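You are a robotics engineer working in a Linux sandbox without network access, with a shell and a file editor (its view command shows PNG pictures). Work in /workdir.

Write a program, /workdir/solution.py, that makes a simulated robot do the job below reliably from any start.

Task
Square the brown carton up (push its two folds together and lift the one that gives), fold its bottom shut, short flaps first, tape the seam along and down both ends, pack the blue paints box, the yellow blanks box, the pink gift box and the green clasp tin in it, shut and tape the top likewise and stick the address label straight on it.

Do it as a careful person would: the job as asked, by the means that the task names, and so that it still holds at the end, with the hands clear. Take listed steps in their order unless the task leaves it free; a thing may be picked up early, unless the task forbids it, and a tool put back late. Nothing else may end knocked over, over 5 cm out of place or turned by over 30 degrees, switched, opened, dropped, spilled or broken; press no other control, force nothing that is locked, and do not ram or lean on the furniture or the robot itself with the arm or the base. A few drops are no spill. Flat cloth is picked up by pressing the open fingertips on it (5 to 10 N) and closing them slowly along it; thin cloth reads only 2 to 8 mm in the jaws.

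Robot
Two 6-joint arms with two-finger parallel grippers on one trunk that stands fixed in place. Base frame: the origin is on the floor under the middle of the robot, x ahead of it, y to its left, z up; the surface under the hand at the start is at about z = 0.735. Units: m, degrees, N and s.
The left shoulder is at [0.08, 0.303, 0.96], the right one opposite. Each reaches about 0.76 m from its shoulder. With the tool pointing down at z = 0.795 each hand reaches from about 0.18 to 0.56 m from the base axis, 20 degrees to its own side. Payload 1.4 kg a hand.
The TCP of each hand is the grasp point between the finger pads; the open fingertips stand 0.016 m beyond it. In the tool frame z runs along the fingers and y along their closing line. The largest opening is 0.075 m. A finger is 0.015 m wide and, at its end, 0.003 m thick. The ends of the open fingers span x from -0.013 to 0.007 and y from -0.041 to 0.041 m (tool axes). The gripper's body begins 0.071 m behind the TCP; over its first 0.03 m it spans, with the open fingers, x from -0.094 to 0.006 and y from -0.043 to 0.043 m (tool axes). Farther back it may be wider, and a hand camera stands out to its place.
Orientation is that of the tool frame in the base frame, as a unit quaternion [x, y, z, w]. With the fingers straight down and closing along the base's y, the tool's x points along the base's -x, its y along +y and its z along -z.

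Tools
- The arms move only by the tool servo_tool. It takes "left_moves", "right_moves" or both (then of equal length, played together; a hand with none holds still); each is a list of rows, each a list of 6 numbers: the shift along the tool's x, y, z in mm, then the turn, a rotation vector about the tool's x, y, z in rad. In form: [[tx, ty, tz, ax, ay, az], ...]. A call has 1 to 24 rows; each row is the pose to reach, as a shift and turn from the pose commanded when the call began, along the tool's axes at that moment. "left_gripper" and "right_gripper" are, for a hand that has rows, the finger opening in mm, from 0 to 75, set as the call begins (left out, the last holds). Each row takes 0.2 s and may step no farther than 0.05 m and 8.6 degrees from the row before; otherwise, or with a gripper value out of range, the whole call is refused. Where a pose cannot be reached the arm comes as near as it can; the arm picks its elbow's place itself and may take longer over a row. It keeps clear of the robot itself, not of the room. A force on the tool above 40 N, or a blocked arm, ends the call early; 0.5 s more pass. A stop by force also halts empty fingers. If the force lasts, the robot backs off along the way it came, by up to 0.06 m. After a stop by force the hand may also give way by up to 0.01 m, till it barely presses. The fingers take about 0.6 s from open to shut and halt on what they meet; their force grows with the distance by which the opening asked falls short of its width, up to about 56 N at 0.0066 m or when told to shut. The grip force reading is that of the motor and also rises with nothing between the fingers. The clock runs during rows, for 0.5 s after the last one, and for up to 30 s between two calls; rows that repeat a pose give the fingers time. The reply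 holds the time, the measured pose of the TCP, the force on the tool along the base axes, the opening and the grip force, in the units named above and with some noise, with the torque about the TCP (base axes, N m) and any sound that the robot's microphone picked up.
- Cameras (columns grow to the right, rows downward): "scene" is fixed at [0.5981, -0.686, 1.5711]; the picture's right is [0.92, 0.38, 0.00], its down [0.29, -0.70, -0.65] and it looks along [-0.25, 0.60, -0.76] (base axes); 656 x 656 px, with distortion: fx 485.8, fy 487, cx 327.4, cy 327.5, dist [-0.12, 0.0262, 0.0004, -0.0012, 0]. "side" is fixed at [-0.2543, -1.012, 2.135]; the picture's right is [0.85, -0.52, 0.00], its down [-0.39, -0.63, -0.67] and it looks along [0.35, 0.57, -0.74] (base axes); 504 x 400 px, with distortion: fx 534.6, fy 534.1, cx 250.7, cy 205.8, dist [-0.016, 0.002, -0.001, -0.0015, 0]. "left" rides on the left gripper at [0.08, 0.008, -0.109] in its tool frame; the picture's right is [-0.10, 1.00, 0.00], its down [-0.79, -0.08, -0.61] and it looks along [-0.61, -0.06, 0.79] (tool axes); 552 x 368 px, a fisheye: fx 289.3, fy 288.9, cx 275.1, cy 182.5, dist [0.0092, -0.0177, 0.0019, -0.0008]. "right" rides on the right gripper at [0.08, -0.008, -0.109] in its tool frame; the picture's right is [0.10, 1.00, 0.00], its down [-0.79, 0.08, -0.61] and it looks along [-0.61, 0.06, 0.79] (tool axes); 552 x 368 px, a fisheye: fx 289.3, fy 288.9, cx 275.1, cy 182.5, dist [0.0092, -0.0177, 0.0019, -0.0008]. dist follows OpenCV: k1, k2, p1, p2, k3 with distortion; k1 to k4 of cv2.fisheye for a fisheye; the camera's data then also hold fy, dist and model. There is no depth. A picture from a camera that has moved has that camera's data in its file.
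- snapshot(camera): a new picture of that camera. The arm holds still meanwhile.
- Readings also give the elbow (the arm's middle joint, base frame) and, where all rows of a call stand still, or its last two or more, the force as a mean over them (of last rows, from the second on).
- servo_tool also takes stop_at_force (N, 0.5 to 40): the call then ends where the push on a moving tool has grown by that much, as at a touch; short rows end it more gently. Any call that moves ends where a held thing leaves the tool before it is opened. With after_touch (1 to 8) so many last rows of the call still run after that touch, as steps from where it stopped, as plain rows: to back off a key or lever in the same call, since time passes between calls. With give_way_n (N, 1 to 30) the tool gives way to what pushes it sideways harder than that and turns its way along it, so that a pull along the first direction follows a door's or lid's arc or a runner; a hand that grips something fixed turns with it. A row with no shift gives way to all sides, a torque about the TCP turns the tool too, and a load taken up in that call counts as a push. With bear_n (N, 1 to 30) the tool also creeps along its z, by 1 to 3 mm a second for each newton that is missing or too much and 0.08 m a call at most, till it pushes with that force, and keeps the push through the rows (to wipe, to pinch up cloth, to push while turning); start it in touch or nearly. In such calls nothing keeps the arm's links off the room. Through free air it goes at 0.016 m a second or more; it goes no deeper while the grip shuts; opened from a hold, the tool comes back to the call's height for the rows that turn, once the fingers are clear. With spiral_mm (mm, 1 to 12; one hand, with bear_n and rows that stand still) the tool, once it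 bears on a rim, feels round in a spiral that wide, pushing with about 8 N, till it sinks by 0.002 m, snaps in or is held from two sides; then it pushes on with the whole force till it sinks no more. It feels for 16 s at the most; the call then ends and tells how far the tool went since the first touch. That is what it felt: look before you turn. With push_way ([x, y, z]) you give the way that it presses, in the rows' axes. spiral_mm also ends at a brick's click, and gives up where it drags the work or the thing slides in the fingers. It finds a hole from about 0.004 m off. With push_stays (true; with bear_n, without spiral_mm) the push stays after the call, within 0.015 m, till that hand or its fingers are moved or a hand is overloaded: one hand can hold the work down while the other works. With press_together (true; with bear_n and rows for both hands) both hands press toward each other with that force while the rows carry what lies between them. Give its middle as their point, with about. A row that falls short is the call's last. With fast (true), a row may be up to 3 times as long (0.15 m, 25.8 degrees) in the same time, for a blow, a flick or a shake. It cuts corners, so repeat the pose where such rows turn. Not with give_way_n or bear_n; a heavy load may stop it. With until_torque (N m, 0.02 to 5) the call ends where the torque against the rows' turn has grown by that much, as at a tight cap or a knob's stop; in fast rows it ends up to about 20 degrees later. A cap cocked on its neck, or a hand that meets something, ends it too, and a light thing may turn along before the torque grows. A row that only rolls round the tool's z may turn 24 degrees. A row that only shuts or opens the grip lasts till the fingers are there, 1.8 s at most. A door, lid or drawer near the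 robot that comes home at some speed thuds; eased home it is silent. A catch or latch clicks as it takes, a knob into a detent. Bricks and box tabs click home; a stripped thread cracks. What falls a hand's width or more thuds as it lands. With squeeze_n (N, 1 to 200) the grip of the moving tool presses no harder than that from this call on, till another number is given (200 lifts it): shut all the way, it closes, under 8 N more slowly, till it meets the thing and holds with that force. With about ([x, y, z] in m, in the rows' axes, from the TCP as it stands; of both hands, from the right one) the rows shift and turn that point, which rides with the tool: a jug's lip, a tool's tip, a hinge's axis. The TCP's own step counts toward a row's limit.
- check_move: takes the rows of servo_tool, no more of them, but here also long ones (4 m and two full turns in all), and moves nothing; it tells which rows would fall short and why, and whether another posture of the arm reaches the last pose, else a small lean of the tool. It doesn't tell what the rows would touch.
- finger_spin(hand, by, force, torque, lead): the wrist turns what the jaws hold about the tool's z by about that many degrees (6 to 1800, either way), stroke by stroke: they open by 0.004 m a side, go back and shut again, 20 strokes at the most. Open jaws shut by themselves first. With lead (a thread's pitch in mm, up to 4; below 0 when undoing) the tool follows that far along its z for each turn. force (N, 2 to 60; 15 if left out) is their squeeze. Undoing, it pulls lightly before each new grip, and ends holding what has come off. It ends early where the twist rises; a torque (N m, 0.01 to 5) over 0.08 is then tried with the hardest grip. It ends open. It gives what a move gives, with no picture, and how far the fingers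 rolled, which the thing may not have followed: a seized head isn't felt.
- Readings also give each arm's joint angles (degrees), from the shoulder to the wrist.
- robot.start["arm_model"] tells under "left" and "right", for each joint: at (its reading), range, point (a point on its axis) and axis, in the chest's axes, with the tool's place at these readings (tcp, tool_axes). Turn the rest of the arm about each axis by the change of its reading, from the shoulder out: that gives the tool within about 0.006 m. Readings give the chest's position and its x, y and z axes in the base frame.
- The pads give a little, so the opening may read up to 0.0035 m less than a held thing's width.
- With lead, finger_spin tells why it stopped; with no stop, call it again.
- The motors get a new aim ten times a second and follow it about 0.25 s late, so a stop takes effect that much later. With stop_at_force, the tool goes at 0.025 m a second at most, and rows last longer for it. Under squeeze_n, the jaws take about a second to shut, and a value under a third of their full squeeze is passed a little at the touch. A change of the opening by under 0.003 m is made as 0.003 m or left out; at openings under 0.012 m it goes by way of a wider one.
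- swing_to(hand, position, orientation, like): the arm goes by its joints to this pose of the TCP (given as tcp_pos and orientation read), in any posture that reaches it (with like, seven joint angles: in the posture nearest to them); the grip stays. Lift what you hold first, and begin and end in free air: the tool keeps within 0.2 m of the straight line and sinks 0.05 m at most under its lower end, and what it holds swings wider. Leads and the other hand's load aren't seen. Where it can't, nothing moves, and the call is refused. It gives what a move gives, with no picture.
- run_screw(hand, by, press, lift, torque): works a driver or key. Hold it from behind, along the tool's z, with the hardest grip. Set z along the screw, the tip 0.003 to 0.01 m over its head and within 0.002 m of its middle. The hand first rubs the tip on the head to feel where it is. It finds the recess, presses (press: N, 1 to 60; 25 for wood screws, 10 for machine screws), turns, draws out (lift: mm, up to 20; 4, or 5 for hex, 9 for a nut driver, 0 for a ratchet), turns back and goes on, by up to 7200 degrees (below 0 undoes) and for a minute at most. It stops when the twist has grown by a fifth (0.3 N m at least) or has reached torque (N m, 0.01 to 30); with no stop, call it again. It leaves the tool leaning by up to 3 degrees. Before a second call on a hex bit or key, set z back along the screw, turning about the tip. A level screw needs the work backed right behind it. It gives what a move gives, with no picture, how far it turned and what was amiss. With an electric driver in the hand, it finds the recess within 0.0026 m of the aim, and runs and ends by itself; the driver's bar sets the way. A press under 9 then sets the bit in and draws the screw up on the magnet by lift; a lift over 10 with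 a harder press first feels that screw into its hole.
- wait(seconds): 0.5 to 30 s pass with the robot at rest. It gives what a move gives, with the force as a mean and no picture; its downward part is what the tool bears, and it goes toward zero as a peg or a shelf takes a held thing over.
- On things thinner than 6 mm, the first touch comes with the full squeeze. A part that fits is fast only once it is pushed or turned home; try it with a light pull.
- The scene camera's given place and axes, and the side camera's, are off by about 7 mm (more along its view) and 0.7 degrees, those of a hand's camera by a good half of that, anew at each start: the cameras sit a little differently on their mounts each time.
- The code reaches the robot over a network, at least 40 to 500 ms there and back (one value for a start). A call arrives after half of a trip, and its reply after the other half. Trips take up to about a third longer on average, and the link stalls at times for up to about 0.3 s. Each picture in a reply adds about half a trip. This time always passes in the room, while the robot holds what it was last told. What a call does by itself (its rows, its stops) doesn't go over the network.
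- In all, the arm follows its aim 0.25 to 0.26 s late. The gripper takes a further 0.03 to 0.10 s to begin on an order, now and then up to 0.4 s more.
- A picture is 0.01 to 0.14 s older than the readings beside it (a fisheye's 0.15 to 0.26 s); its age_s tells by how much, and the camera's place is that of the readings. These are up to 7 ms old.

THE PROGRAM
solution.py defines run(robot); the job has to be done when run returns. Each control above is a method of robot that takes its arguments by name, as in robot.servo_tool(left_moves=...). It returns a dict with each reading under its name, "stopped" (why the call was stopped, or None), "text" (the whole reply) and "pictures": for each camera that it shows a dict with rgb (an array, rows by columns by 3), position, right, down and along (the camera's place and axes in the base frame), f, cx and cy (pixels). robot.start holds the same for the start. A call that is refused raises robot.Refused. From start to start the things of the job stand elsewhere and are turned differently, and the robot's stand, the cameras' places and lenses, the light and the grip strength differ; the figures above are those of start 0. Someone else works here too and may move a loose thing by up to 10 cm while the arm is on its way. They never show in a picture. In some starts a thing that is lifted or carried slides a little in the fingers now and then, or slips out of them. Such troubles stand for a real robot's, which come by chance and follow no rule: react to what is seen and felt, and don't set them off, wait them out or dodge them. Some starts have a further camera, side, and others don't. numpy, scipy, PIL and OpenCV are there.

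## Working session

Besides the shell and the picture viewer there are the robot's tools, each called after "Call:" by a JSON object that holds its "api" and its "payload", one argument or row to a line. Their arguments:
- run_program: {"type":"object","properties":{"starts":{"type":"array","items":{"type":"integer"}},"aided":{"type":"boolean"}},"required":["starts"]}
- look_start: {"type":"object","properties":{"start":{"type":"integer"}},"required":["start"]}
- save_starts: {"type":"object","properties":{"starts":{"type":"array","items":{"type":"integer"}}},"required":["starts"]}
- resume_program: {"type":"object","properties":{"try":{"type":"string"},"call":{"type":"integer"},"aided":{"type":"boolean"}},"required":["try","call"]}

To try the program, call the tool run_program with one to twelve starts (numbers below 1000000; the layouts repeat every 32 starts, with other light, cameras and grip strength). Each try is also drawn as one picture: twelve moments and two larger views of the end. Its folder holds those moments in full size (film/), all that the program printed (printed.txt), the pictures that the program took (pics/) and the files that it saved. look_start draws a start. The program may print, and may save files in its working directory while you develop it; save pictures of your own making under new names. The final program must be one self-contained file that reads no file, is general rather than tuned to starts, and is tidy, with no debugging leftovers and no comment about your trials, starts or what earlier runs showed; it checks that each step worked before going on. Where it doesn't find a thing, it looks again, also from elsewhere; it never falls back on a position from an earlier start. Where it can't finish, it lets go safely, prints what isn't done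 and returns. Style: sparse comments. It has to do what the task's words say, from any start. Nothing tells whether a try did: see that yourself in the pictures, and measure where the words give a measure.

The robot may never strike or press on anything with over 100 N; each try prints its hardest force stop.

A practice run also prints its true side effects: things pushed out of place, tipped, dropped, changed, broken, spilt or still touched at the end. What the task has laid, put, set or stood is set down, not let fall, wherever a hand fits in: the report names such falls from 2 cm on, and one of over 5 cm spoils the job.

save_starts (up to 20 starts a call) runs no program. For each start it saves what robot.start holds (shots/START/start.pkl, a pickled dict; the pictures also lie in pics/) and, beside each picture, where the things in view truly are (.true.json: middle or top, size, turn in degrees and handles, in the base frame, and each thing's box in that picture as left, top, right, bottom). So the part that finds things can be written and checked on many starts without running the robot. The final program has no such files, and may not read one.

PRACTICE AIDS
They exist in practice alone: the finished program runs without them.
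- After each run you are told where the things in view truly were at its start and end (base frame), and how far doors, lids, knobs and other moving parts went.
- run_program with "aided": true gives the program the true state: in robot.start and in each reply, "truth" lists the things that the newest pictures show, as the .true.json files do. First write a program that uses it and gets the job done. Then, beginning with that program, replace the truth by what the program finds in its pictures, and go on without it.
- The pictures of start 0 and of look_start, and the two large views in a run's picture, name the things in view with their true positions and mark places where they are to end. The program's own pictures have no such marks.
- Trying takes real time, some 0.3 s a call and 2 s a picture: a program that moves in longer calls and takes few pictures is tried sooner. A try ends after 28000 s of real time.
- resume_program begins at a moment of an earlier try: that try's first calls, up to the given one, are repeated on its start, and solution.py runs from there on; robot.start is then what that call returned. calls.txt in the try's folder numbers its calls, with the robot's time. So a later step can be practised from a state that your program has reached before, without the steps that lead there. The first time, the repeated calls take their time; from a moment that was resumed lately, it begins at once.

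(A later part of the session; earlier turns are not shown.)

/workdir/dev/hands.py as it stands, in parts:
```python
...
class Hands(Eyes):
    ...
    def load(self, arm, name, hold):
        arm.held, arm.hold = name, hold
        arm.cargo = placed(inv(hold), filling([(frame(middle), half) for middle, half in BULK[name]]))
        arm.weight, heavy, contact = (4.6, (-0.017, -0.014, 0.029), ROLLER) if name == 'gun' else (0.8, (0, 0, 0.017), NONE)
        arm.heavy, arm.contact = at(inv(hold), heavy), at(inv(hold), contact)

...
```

View /tmp/m.png

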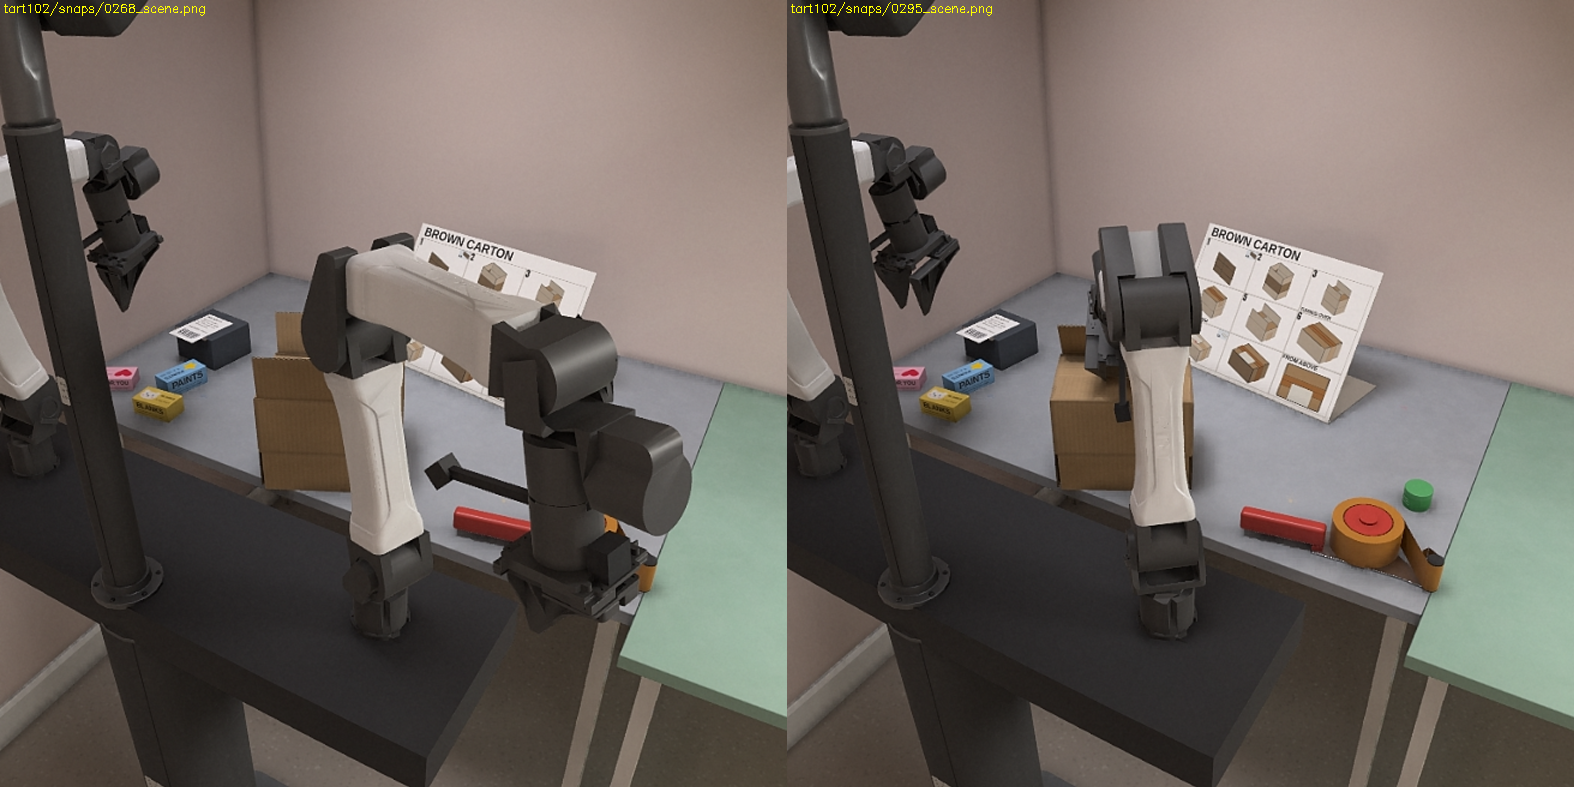

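```bash
cd /workdir && ls shots | sort -n | tr '\n' ' '; python3 - <<'EOF'
import json,glob,numpy as np
for d in sorted(glob.glob('/workdir/runs/0[67]*_start*')):
    n=int(d.split('start')[1])
    if n<32: continue
    f=sorted(glob.glob(d+'/pics/*scene.json')); s=glob.glob(d+'/pics/*side*.json')
    if f: print(n,np.round(json.load(open(f[0]))['position'],2),s and np.round(json.load(open(s[0]))['position'],1),end=' | ')
EOF
cat dev/see.py
```

```text
0 1 2 3 4 5 6 7 8 9 10 11 12 13 14 15 16 17 18 19 20 21 22 23 24 25 26 27 28 29 30 31 58 [ 0.77 -0.55  1.59] [] | 37 [-0.07 -0.7   1.51] [ 0.8 -0.7  1.6] | 42 [ 0.61 -0.54  1.7 ] [-0.3 -1.3  1.8] | 58 [ 0.77 -0.55  1.59] [ 0.  -0.   2.2] | 61 [ 0.75 -0.41  1.57] [0.3 0.2 1.8] | 58 [ 0.77 -0.55  1.59] [] | 58 [ 0.77 -0.55  1.59] [] | 58 [ 0.77 -0.55  1.59] [] | 64 [ 0.82 -0.43  1.71] [-0.3 -1.2  2. ] | 71 [ 0.09 -0.66  1.4 ] [ 0.7 -0.6  1.5] | 76 [ 0.46 -0.65  1.58] [0.2 0.2 1.9] | 69 [ 0.08 -0.81  1.48] [-0.2 -1.4  1.9] | 71 [ 0.09 -0.66  1.4 ] [ 0.7 -0.6  1.5] | 76 [ 0.46 -0.65  1.58] [0.2 0.2 1.9] | 93 [ 0.8  -1.05  2.03] [0.2 0.5 2.1] | 69 [ 0.08 -0.81  1.48] [-0.2 -1.4  1.9] | 71 [ 0.09 -0.66  1.4 ] [ 0.7 -0.6  1.5] | 93 [ 0.8  -1.05  2.03] [0.2 0.5 2.1] | 98 [-0.04 -1.01  1.64] [ 0.8 -1.   1.6] | 98 [-0.04 -1.01  1.64] [] | 102 [-0.52 -0.64  1.57] [ 0.3 -1.1  1.6] | 111 [ 0.53 -0.7   1.66] [ 0.5 -1.2  2.2] | 102 [-0.52 -0.64  1.57] [ 0.3 -1.1  1.6] | 104 [ 0.1  -0.77  1.51] [ 0.7 -0.8  1.5] | 105 [ 0.76 -0.63  1.52] [-0.4 -1.1  2. ] | 99 [ 0.16 -0.76  1.62] [0.9 0.4 1.7] | from rig import *

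# Hue, its tolerance and the saturations at which a tint begins to count and counts fully, against the table's grey.
TINTS = {'card': (58, 13, 0.18, 0.31), 'tape': (62, 12, 0.48, 0.66), 'roll': (58, 16, 0.07, 0.2), 'red': (11, 13, 0.12, 0.3), 'pink': (-14, 13, 0.08, 0.2),
         'yellow': (81, 9, 0.2, 0.4), 'green': (140, 15, 0.23, 0.36), 'blue': (212, 25, 0.06, 0.14)}


def ramp(x, low, high):
    return np.clip((x - low) / (high - low), 0, 1)


def units(v):
    return v / (np.linalg.norm(v, axis=-1, keepdims=True) + 1e-12)


def grid(xs, ys, z=0.0):
    return np.stack(np.broadcast_arrays(np.asarray(xs)[:, None], np.asarray(ys)[None], z), -1).astype(float)


def sample(image, uv):
    places = np.asarray(uv, np.float32).reshape(-1, 2)
    padded = np.resize(places, (len(places) // 1000 + 1, 1000, 2))
    values = cv2.remap(image, padded, None, cv2.INTER_LINEAR, borderMode=cv2.BORDER_REPLICATE)
    return values.reshape(-1, *image.shape[2:])[:len(places)].reshape(uv.shape[:-1] + image.shape[2:])


def behind(eye, P, balls):
    """Which of the points these spheres hide from the eye."""
    centres, hidden = balls[:, :3] - eye, [np.zeros(0, bool)]
    for first in range(0, len(P), 4000):
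        rays = P[first:first + 4000] - eye
        along = units(rays) @ centres.T
        reached = np.clip(along, 0, np.linalg.norm(rays, axis=1, keepdims=True))
        hidden.append(((centres ** 2).sum(1) + reached * (reached - 2 * along) < balls[:, 3] ** 2).any(1))
    return np.concatenate(hidden)


class Picture(View):
    """A view with its colours told against the table's, and the spheres of the robot that may hide things in it."""

    def __init__(self, data, T, blind, cast=None):
        super().__init__(data)
        self.T, self.blind, self.maps = T, blind, {}
        smooth = cv2.GaussianBlur(self.rgb.astype(np.float32), (0, 0), 0.7) + 4
        chroma, grey = -np.diff(np.log(smooth), axis=2), smooth.mean(2)
        table = grid(np.linspace(0.3, 0.75, 40), np.linspace(-0.55, 0.5, 80), TABLE).reshape(-1, 3)
        uv = self.pixel(table[self.shows(table)])
        tints, greys = sample(chroma, uv), sample(grey, uv)
        self.cast = vec(0.03, 0.03) if cast is None else cast
        for radius in (0.16, 0.08, 0.05, 0.035, 0.035) if cast is None else (0.035,):
            plain = (np.abs(tints - self.cast).max(1) < radius) & (greys > 70)
            if cast is None and plain.any():
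                self.cast = np.median(tints[plain], 0)
        self.grey = grey / (np.median(greys[plain]) if plain.sum() > 20 else 160)
        self.chroma = chroma - self.cast.astype(np.float32)
        self.colour = np.dstack([grey, -2 * np.diff(smooth, axis=2)])

    def tint(self, name):
        if name not in self.maps:
            a, b = self.chroma[..., 0], self.chroma[..., 1]
            strength = np.hypot(a, b)
            if name in TINTS:
                hue, off, low, high = TINTS[name]
                match = ramp(np.abs(wrap(np.degrees(np.arctan2(b, a)) - hue)), off + 4, off - 4) * ramp(strength, low, high)
                match *= ramp(self.grey, 0.15, 0.3)
            else:
                low, high = {'white': (0.7, 1.35), 'dark': (0.7, 0.5), 'table': (0.4, 0.6)}[name]
                match = ramp(self.grey, low, high) * ramp(strength, *{'table': (0.1, 0.05)}.get(name, (0.35, 0.2)))
            self.maps[name] = match.astype(np.float32)
        return self.maps[name]

    def shows(self, P):
        eye, uv = self.T[:3, 3], self.pixel(P)
        framed = (units(P - eye) @ self.T[:3, 2] > 0.3) & (uv > 3).all(1) & (uv < (self.w - 4, self.h - 4)).all(1)
        return framed & ~behind(eye, P, self.blind)


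def polygon(corners, size=16):
    return np.array(list(corners) + [corners[-1]] * (size - len(corners)), float)


def prism(tint, rim, low, high):
    rim = np.asarray(rim, float)
    sides = [[(*a, low), (*b, low), (*b, high), (*a, high)] for a, b in zip(rim, np.roll(rim, -1, 0))]
    return [(tint, face) for face in sides + [[(*p, z) for p in rim] for z in (low, high)]]


def oblong(x0, x1, y0, y1):
    return [(x0, y0), (x1, y0), (x1, y1), (x0, y1)]


def circle(x, y, r):
    return [(x + 1.013 * r * np.cos(a), y + 1.013 * r * np.sin(a)) for a in np.arange(16) * np.pi / 8]


def planar(x, z=TABLE):
    return frame((x[0], x[1], z), rz(x[2]))


class Shape:
    """Convex faces with their tints; corners(x) places them by parameters that begin with x, y and yaw."""

    def __init__(self, faces, corners=None):
        size = max(len(face) for _, face in faces)
        self.tints = np.array([tint for tint, _ in faces])
        self.faces = np.array([polygon(face, size) for _, face in faces])
        self.corners = corners or (lambda x: at(planar(x), self.faces))

    def posed(self, pose):
        return Shape(list(zip(self.tints, self.faces)), lambda x: at(pose(x), self.faces))


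class Outline:
    """Points on those edges of a shape that a picture should show."""

    def __init__(self, pic, shape, x, gap=4):
        self.pic, faces, eye = pic, shape.corners(x), pic.T[:3, 3]
        edges = np.roll(faces, -1, 1) - faces
        middles, normals = faces.mean(1), units(np.cross(edges[:, 0], edges[:, 1]))
        inward = np.cross(normals[:, None], edges)
        pitch = np.linalg.norm(middles.mean(0) - eye) / pic.f[0]
        lengths = np.linalg.norm(edges, axis=2)
        counts = np.ceil(lengths / max(gap * pitch, lengths.sum() / 900)).astype(int).ravel()
        index = np.repeat(np.arange(counts.size), counts)
        share = ((np.arange(len(index)) - (np.cumsum(counts) - counts)[index] + 0.5) / counts[index])[:, None]
        f, k = np.divmod(index, faces.shape[1])
        P = faces[f, k] + share * edges[f, k]
        out = units(np.cross(edges[f, k], P - eye))
        out *= np.sign((out * (P - middles[f])).sum(1, keepdims=True)) * np.linalg.norm(P - eye, axis=1, keepdims=True) / pic.f[0]

        def first(Q):
            depth = ((middles - eye) * normals).sum(1) / ((Q - eye) @ normals.T + 1e-12)
            hits = eye + depth.T[..., None] * (Q - eye)
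            within = (hits @ inward.transpose(0, 2, 1) - (faces * inward).sum(2)[:, None] > -1e-12).all(2).T
            depth = np.where(within & (depth > 0), depth, np.inf)
            return np.where(depth.min(1) < np.inf, depth.argmin(1), -1), depth.min(1)

        (inner, _), (outer, depth) = first(P - 1.5 * out), first(P + 1.5 * out)
        alike = (outer >= 0) & (shape.tints[outer] == shape.tints[f])
        bent = np.abs((normals[outer] * normals[f]).sum(1)) < 0.8
        keep = (inner == f) & (depth > 0.985) & (~alike | bent)
        self.whole = (keep & ~alike).sum()
        keep &= pic.shows(P) & pic.shows(P + 3 * out)
        self.f, self.k, self.share, self.alike = f[keep], k[keep], share[keep], alike[keep]
        self.tints, self.P = shape.tints[self.f], P[keep]
        self.uv = pic.pixel(self.P)
        along = pic.pixel(self.P + 1e-3 * units(edges[f, k][keep])) - self.uv
        self.normal = units(along[:, ::-1] * (1, -1))
        self.normal *= np.sign(((pic.pixel(self.P + out[keep]) - self.uv) * self.normal).sum(1, keepdims=True))

    def pixels(self, faces):
        a, b = faces[self.f, self.k], faces[self.f, (self.k + 1) % faces.shape[1]]
        return self.pic.pixel(a + self.share * (b - a))

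    def evidence(self, uv):
        found = np.zeros(uv.shape[:-1], np.float32)
        for tint in set(self.tints):
            found[self.tints == tint] = sample(self.pic.tint(tint), uv[self.tints == tint])
        return found

    def measure(self, reach):
        """How many pixels outside each point the picture's edge lies, and whether one was found."""
        steps = np.arange(-reach - 2.5, reach + 2.6, 0.5)
        line = self.uv[:, None] + self.normal[:, None] * steps[:, None]
        colour, tint = sample(self.pic.colour, line), self.evidence(line)
        before, after = colour[:, 2:-8] + colour[:, 4:-6], colour[:, 6:-4] + colour[:, 8:-2]
        step = np.linalg.norm(before - after, axis=2)
        contrast = step / np.maximum(before[..., 0], after[..., 0]).clip(120)
        gate = tint[:, :-10] * np.where(self.alike[:, None], tint[:, 10:], 1 - 0.75 * tint[:, 10:])
        peak = (step > np.roll(step, 1, 1)) & (step >= np.roll(step, -1, 1))
        peak[:, [0, -1]] = False
        steps = steps[5:-5]
        score = peak * gate * np.minimum(contrast, 0.25) * (1 - 0.4 * (steps / reach) ** 2)
        i, best = np.arange(len(line)), score.argmax(1).clip(1, len(steps) - 2)
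        a, b, c = (step[i, best + d] for d in (-1, 0, 1))
        offset = steps[best] + np.clip(0.25 * (a - c) / np.minimum(a - 2 * b + c, -1e-6), -0.25, 0.25)
        return offset, (score[i, best] > 0.045) & (~self.alike | (reach < 4))


def seek(pics, shape, x, shift, turns):
    """The best of all shifts and these turns of a shape, by its tint inside its outline and the lack of it outside."""
    moves = grid(*[np.linspace(-shift, shift, 1 + 2 * min(9, int(shift / 0.004 + 1)))] * 2).reshape(-1, 3)
    best = (-np.inf, x)
    for yaw in turns:
        trial, score = np.r_[x[:2], x[2] + yaw, x[3:]], np.zeros(len(moves))
        for pic in pics:
            edge = Outline(pic, shape, trial)
            if len(edge.P):
                spacing = max(1.0, shift / 18 * pic.f[0] / np.linalg.norm(edge.P.mean(0) - pic.T[:3, 3]))
                uv = pic.pixel(edge.P[:, None] + moves)
                for d in (1.3 * spacing, 3 * spacing + 1):
                    across = d * edge.normal[:, None]
                    score += (edge.evidence(uv - across) - edge.evidence(uv + across))[~edge.alike].sum(0)
        best = max(best, (score.max(), np.r_[trial[:2] + moves[score.argmax(), :2], trial[2:]]), key=lambda b: b[0])
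    return best[1]


def likeness(pic, shape, x):
    """How much of a shape's outline has its tint inside and not outside."""
    edge = Outline(pic, shape, x)
    inside, outside = (edge.evidence(edge.uv + d * edge.normal)[~edge.alike] for d in (-2, 3))
    return (inside - outside - 0.35).sum()


class Fit:
    """A shape's parameters drawn onto the edges in pictures; support is the share of its outline that they bear out."""

    def __init__(self, pics, shape, x, spread, reaches=(6, 4, 3, 2.5), prior=None):
        x, spread = np.array(x, float), np.array(spread, float)
        prior, free = x.copy() if prior is None else prior, np.nonzero(spread)[0]
        for reach in reaches:
            nudged = [shape.corners(x + 1e-3 * spread[i] * (np.arange(len(x)) == i)) for i in free]
            parts, whole = [], 1
            for pic in pics:
                edge = Outline(pic, shape, x)
                slopes = np.array([((edge.pixels(c) - edge.uv) * edge.normal).sum(1) * 1e3 for c in nudged]).T
                parts.append((slopes, *edge.measure(reach), ~edge.alike))
                whole += edge.whole
            slopes, offset, found, rim = (np.concatenate(p) for p in zip(*parts))
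            step, lag = np.zeros(len(free)), (prior - x)[free] / spread[free]
            for scale in np.geomspace(reach, max(0.6, reach / 5), 8):
                weight = 0.5 * found / (1 + ((offset - slopes @ step) / scale) ** 2)
                self.sureness = slopes.T * weight @ slopes
                step = np.linalg.solve(self.sureness + np.eye(len(free)), slopes.T * weight @ offset + lag)
            x[free] += step * spread[free]
        self.x, self.sureness = x, self.sureness / np.outer(spread[free], spread[free])
        self.count = int((found & rim & (np.abs(offset - slopes @ step) < 1.5)).sum())
        self.support, self.shown = self.count / max(rim.sum(), 12), rim.sum() / whole
```

```bash
cd /workdir; wc -l dev/*.py; ls runs | tail -12; cat dev/eyes.py
```

```text
    28 dev/dbg.py
    85 dev/ex.py
   263 dev/eyes.py
   136 dev/geo.py
   181 dev/hands.py
    88 dev/harness.py
   188 dev/job.py
    50 dev/kin.py
    65 dev/plan.py
   393 dev/rig.py
    36 dev/rig0.py
   341 dev/seal.py
   228 dev/see.py
    70 dev/see0.py
   266 dev/setup.py
    79 dev/things.py
    46 dev/vt.py
   252 dev/work.py
  2795 total
068_start93
069_start69
069_start71
069_start93
069_start98
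070_start98
071_start102
071_start111
072_start102
072_start104
072_start105
072_start99
from things import *
import itertools
from scipy.optimize import least_squares
from harness import say, traceback, keep, Spy  #dbg

CAMERA_SPREAD = vec(7, 7, 12, 0.7, 0.7, 0.7)
TRUNK = np.array([(x, y, 0.92, 0.075) for x in (-0.04, 0.05) for y in np.linspace(-0.36, 0.36, 13)]
                 + [(0, 0, z, 0.05) for z in np.arange(1, 1.7, 0.05)])
# For each thing: the tint, height and size of the patch to look for, and by how many degrees it can be turned unnoticed.
SIGNS = {tint: (tint, size[2] / 2, 0.018, 0 if size[0] == size[1] else 180) for tint, size in GOODS.items()}
SIGNS.update(flat=('card', 0.01, 0.08, 360), gun=('red', 0.054, 0.025, 360), label=('white', LABEL_HIGH, 0.025, 360))
WORDS = {'flat': 'carton', 'gun': 'tape gun', 'label': 'address label', 'blue': 'blue paints box', 'yellow': 'yellow blanks box',
         'pink': 'pink gift box', 'green': 'green clasp tin'}


def loose(x):
    return frame((x[0], x[1], TABLE + x[3]), rz(x[2]) @ rx(x[4]) @ ry(x[5]))


def loose_numbers(T):
    yaw, a, b = Rot.from_matrix(T[:3, :3]).as_euler('ZXY', degrees=True)
    return vec(T[0, 3], T[1, 3], yaw, T[2, 3] - TABLE, a, b)


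def from_above(pics, tint, points):
    """The mean match of a tint at each of these points, and whether any picture shows it."""
    flat = points.reshape(-1, 3)
    shown = np.array([pic.shows(flat) for pic in pics])
    match = sum(sample(pic.tint(tint), pic.pixel(flat)) * s for pic, s in zip(pics, shown)) / shown.sum(0).clip(1)
    return match.reshape(points.shape[:2]), shown.any(0).reshape(points.shape[:2])


class Eyes(Rig):
    """The rig with its cameras, and where they last saw each thing as x, y and yaw."""

    def __init__(self, robot):
        super().__init__(robot)
        pictures = robot.start['pictures']
        self.scene, self.askew = View(pictures['scene']).T, np.zeros(6)
        self.mounts = {arm: inv(arm.read) @ View(pictures[arm.name]).T for arm in self.arms}
        self.casts, self.seen = {}, {}
        self.near, self.right, self.left = 0.2, -0.7, 0.7

    def bulk(self, arm, q):
        joints = forward(arm.side, q)[1]
        return np.vstack([arm.shape()(q), np.c_[np.linspace(joints[0], joints[2], 8), np.full(8, 0.04)]]) + (0, 0, 0, 0.012)

    def look(self, name):
        data = self.call('snapshot', camera=name)['pictures'][name]
        own = next((arm for arm in self.arms if arm.name == name), None)
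        blind = [self.bulk(arm, arm.link(arm.motor, arm.way)) for arm in self.arms if arm is not own] + [TRUNK]
        if own:
            blind.append(placed(own.pose, np.vstack([hand_balls(own.width)[:30], own.cargo])) + (0, 0, 0, 0.002))
            T = own.pose @ self.mounts[own] @ twist(own.error[19:] * MM_DEG)
        else:
            T = self.scene @ twist(self.askew * MM_DEG)
        pic = Picture(data, T, np.vstack(blind), self.casts.get(name))
        self.casts[name] = pic.cast
        self.robot.saw(name, pic)  #dbg
        return pic

    def stand_aside(self, points, arms):
        """Draw these arms back to where they hide least of the points from the fixed cameras."""
        goals = {}
        for arm in arms:
            def cost(q):
                balls = self.bulk(arm, q)
                hidden = behind(self.scene[:3, 3], points, balls).mean()
                return hidden + 3e-4 * abs(q[0] - arm.aim[0]) + 10 * (self.space.ruler()(balls[:-8]) < 0.01)

            q = min((vec(arm.side * h, -12, 101, 78, 0, 0) for h in (0, 30, 60, 90, 110)), key=cost)
            if np.abs(q - arm.aim).max() > 5:
                goals[arm] = arm.stand(arm.error) @ forward(arm.side, q)[0]
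        if goals:
            self.travel(goals)

    def roomy(self, arm, width=None, without=()):
        """A test of whether a pose is in reach by so many degrees and free by so many metres."""
        ruler, balls, other = self.space.ruler(without, TABLE - 1), arm.shape(width), self.other(arm).balls()

        def test(T, room, gap):
            if arm.room(T) < room:
                return False
            spheres = balls(arm.angles(T))
            return min(ruler(spheres), arm_gap(spheres, other)) > gap and (spheres[:, 2] - spheres[:, 3]).min() > TABLE
        return test

    def find(self, name, pics):
        """Search all the table for a thing."""
        tint, high, size, period = SIGNS[name]
        points = grid(np.arange(self.near, self.near + 0.6, 0.01), np.arange(self.right, self.left, 0.01), TABLE + high)

        def blurred(tint, by):
            return cv2.GaussianBlur(from_above(pics, tint, points)[0], (0, 0), by * size / 0.01)

        score = blurred(tint, 1) * blurred('dark', 2) if name == 'label' else blurred(tint, 1) - blurred(tint, 2)
        peaks = np.nonzero((score == cv2.dilate(score, np.ones((7, 7)))) & (score > 0.3 * score.max()) & (score > 0.01))
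        fits = []
        for p in points[peaks][np.argsort(-score[peaks])[:3]]:
            for first in (0, 180)[:1 + (period > 180)]:
                x = seek(pics, SHAPES[name], vec(p[0], p[1], first), 0.025 + size / 2, range(-90, 90, 12) if period else (0,))
                fits += [self.refit(name, pics, x + (0, 0, flip), 0.012) for flip in (0, 180)[:1 + (name == 'flat')]]
        return max(fits, key=lambda fit: fit.count * fit.support, default=None)

    def refit(self, name, pics, x, shift):
        turns = SIGNS[name][3] > 0
        x = seek(pics, SHAPES[name], x, shift, (-8, -4, 0, 4, 8) if turns else (0,))
        return Fit(pics, SHAPES[name], x, (0.02, 0.02, 10 * turns))

    def viewpoints(self, arm, target, count):
        """Poses as unlike each other as may be from which a hand's camera sees the target."""
        chance, roomy, poses = np.random.default_rng(1), self.roomy(arm), []
        for _ in range(1500):
            R = rz(chance.uniform(-130, 130)) @ ry(chance.uniform(-60, 15)) @ rx(chance.uniform(-35, 35)) @ DOWN
            eye = target - R @ unit((-0.4, 0, 0.92)) * chance.uniform(0.24, 0.34)
            T = frame(eye - R @ self.mounts[arm][:3, 3], R)
            if eye[2] - target[2] > 0.19 and roomy(T, 8, 0.025):
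                poses.append(T)
        angles = np.array([arm.angles(T) for T in poses]) * (1, 1, 1, 1, 1, 0.5)
        chosen = [int(np.argmin(np.abs(angles - angles.mean(0)).sum(1)))] if poses else []
        while 0 < len(chosen) < min(count, len(poses)):
            chosen.append(int(cdist(angles, angles[chosen]).min(1).argmax()))
        return [poses[i] for i in chosen]

    def sighting(self, name, arm=None):
        """Where a camera makes the flat carton appear, with the whitening for that."""
        pic, shape = self.look(name), SHAPES['flat'].posed(loose)
        x = seek([pic], shape, np.r_[self.seen['flat'], 0, 0, 0], 0.06, range(-9, 10, 3))
        fit = Fit([pic], shape, x, (0.03, 0.03, 5, 0.02, 4, 4), (14, 9, 6, 4, 3, 2.5) if arm else (6, 4, 3, 2.5))
        say('  sighting', name, fit.x, round(fit.support, 2), fit.count)  #dbg
        if fit.support < 0.55 or fit.count < 50:
            return []
        floor = vec(1e-3, 1e-3, 0.25, 1e-3, 0.3, 0.3) * (1 if arm else 0.5)
        white = np.linalg.inv(np.linalg.cholesky(np.linalg.inv(fit.sureness + 1e-6 * np.eye(6)) + np.diag(floor ** 2)))
        return [(name, pic.T, (arm.motor, arm.way) if arm else None, fit.x, white)]

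    def adjust(self, sightings):
        """Settle the errors of arms and cameras so that all sightings agree on the flat carton."""
        arms = {arm.name: arm for arm in self.arms}
        means, spreads = np.r_[ERROR_MEAN, ERROR_MEAN, np.zeros(6)], np.r_[ERROR_SPREAD, ERROR_SPREAD, CAMERA_SPREAD]

        def errors(z):
            return dict(zip(('left', 'right', 'scene'), np.split(means + z[3:] * spreads, [len(ERROR_MEAN), 2 * len(ERROR_MEAN)])))

        def misses(z):
            e, carton, out = errors(z), planar(z[:3]), [z[3:]]
            for name, assumed, joints, x, white in sightings:
                if joints:
                    T = arms[name].hand(*joints, e[name]) @ self.mounts[arms[name]] @ twist(e[name][19:] * MM_DEG)
                else:
                    T = self.scene @ twist(e[name] * MM_DEG)
                d = loose_numbers(assumed @ inv(T) @ carton) - x
                d = white @ np.r_[d[:2], wrap(d[2]), d[3:]]
                out.append(d / (1 + d @ d / 30) ** 0.25)
            return np.concatenate(out)

        z = least_squares(misses, np.r_[self.seen['flat'], np.zeros(len(spreads))], x_scale='jac', max_nfev=12).x
        say('  adjusted', z[:3], 'misses', np.linalg.norm(misses(z)[len(spreads):].reshape(-1, 6), axis=1).round(1), 'prior', (z[3:] ** 2).sum().round())  #dbg
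        self.seen['flat'], self.space['flat'] = z[:3], bulk_of('flat', z[:3])
        self.L.error, self.R.error, self.askew = errors(z).values()
        for arm in self.arms:
            arm.aim = arm.link(arm.motor, arm.way)

    def measure_table(self, pic):
        """Find the table's edges, and fence off the wall at its left end."""
        xs, ys = np.arange(0.1, 0.95, 0.005), np.arange(-0.8, 0.8, 0.005)
        points = grid(xs, ys, TABLE)
        table, shown = from_above([pic], 'table', points)

        def extent(values, axis):
            bare = (table.sum(axis) > 0.3 * shown.sum(axis)) & (shown.sum(axis) > 12)
            return values[cv2.morphologyEx(bare.astype(np.uint8), cv2.MORPH_OPEN, np.ones((5, 1))).ravel() > 0][[0, -1]]

        self.near, (self.right, self.left) = extent(xs, 1)[0], extent(ys, 0)
        self.space['wall'] = [(frame((0.5, self.left + 0.1, 1)), (1, 0.1, 1))]

    def fence_board(self, pic):
        """Fence off the board at the back of the table, whose foot lies just before its lowest row of drawings."""
        points = grid(np.arange(self.near + 0.3, 0.95, 0.005), np.arange(-0.4, 0.4, 0.005), TABLE)
        prints = points[from_above([pic], 'card', points)[0] > 0.3]
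        known, rays = stacked([box for name, x in self.seen.items() for box in bulk_of(name, x)]), pic.T[:3, 3] - prints
        for high in (0, 0.03, 0.06):
            free = box_gaps(prints + rays * high / rays[:, 2:], *known) > 0.018
            prints, rays = prints[free], rays[free]
        prints = prints[(cdist(prints, prints) < 0.012).sum(1) > 9]
        board, half = frame((self.near + 0.42, 0, TABLE)), 0.4
        if len(prints) > 60:
            first = prints[np.argsort(prints[:, 0])[:len(prints) // 2]].mean(0)
            R = max((rz(a) for a in range(-16, 17, 2)), key=lambda R: ((prints - first) @ R)[:, 0].min())
            depth, across, _ = (prints @ R).T
            row = across[depth < depth.min() + 0.04]
            board, half = frame(R @ (depth.min() - 0.025, (row.min() + row.max()) / 2, TABLE), R), max(0.23, 0.42 - np.ptp(row) / 2 - 0.03)
        self.space['board'] = [(board @ frame(R=ry(15)) @ frame((0.1, 0, 0.15)), (0.1, half, 0.17))]

    def note_down(self, name, fit, least=0.6, shown=0.55):
        """Keep what was seen of a thing if enough of its outline bears it out."""
        if fit is None or fit.support < least or fit.count < 25 or fit.shown < shown:
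            say('  not', name, fit and (fit.x, round(fit.support, 2), fit.count, round(fit.shown, 2)))  #dbg
            return False
        self.seen[name], self.space[name] = vec(*fit.x[:2], wrap(fit.x[2])), bulk_of(name, fit.x)
        self.robot.judge(name, fit)  #dbg
        return True

    def peer(self, arm, target):
        """A picture from the hand's camera, taken from as nearly above the target as the arm can get."""
        roomy, best = self.roomy(arm), (-np.inf, None)
        facing = heading(target - (0.06, 0.3 * arm.side, 0))
        for yaw, pitch, off, far in itertools.product((0, -30, 30), (-15, 0, 15, 30), (15, 28, 42), (0.27, 0.34)):
            R = down(facing + yaw, pitch)
            T = frame(target - R @ (ry(-off)[:, 2] * far + self.mounts[arm][:3, 3]), R)
            if roomy(T, 5, 0.03):
                best = max(best, (-abs(pitch + off) - abs(yaw) / 4 - 100 * far + min(off, 28), T), key=lambda b: b[0])
        if best[1] is None:
            return None
        self.travel({arm: best[1]})
        self.settle(arm, tolerance=1)
        return self.look(arm.name)

    def search(self, name, pic=None):
        """Find a thing with the scene camera, else with the hands' from one place after another."""
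        fit = self.find(name, [pic or self.look('scene')])
        if self.note_down(name, fit, 0.72 if name in GOODS else 0.55):
            return
        hints = [fit.x[:2]] if fit and fit.count > 5 else []
        hints += [self.seen[name][:2]] if name in self.seen else []
        for x, y in hints + [(self.near + x, y) for y in (0.35, 0.1, -0.15, -0.4) for x in (0.1, 0.3)]:
            arm = self.L if y > 0 else self.R
            pic = None if arm.held or arm.push.any() else self.peer(arm, vec(x, y, TABLE))
            if pic and self.note_down(name, self.find(name, [pic])):
                return
            if pic:
                self.stand_aside(vec(x, y, TABLE)[None], [arm])
                if self.note_down(name, self.find(name, [self.look('scene')]), 0.72 if name in GOODS else 0.55):
                    return
        raise Failure(f'the {WORDS[name]} cannot be found')

    def get_bearings(self):
        """Learn the errors of arms and cameras from views of the flat carton, then find everything."""
        self.space['unknown'] = [(frame((0.6, 0, TABLE)), (0.42, 1, 0.095)), (frame((0.75, 0, 1)), (0.13, 0.4, 0.1))]
        self.space['wall'] = [(frame((0.5, 0.6, 1)), (1, 0.1, 1))]
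        table = grid(np.linspace(0.25, 0.7, 10), np.linspace(-0.5, 0.5, 21), TABLE).reshape(-1, 3)
        self.stand_aside(table, self.arms)
        self.search('flat')
        sightings = self.sighting('scene')
        for arm in self.arms:
            for T in self.viewpoints(arm, vec(*self.seen['flat'][:2], TABLE), 9):
                self.travel({arm: T})
                self.settle(arm, tolerance=1)
                sightings += self.sighting(arm.name, arm)
            self.stand_aside(table, [arm])
        before = self.seen['flat']
        self.search('flat')
        if np.abs((self.seen['flat'] - before) / (0.005, 0.005, 1.5)).max() > 1:
            raise Failure('the carton was moved')
        if any(sum(s[0] == name for s in sightings) < least for name, least in (('scene', 1), ('left', 3), ('right', 3))):
            raise Failure('the cameras do not see the carton')
        self.adjust(sightings)
        pic = self.look('scene')
        self.measure_table(pic)
        for name in ('label', 'gun', *GOODS):
            self.search(name, pic)
        self.fence_board(pic)
        del self.space['unknown']
```

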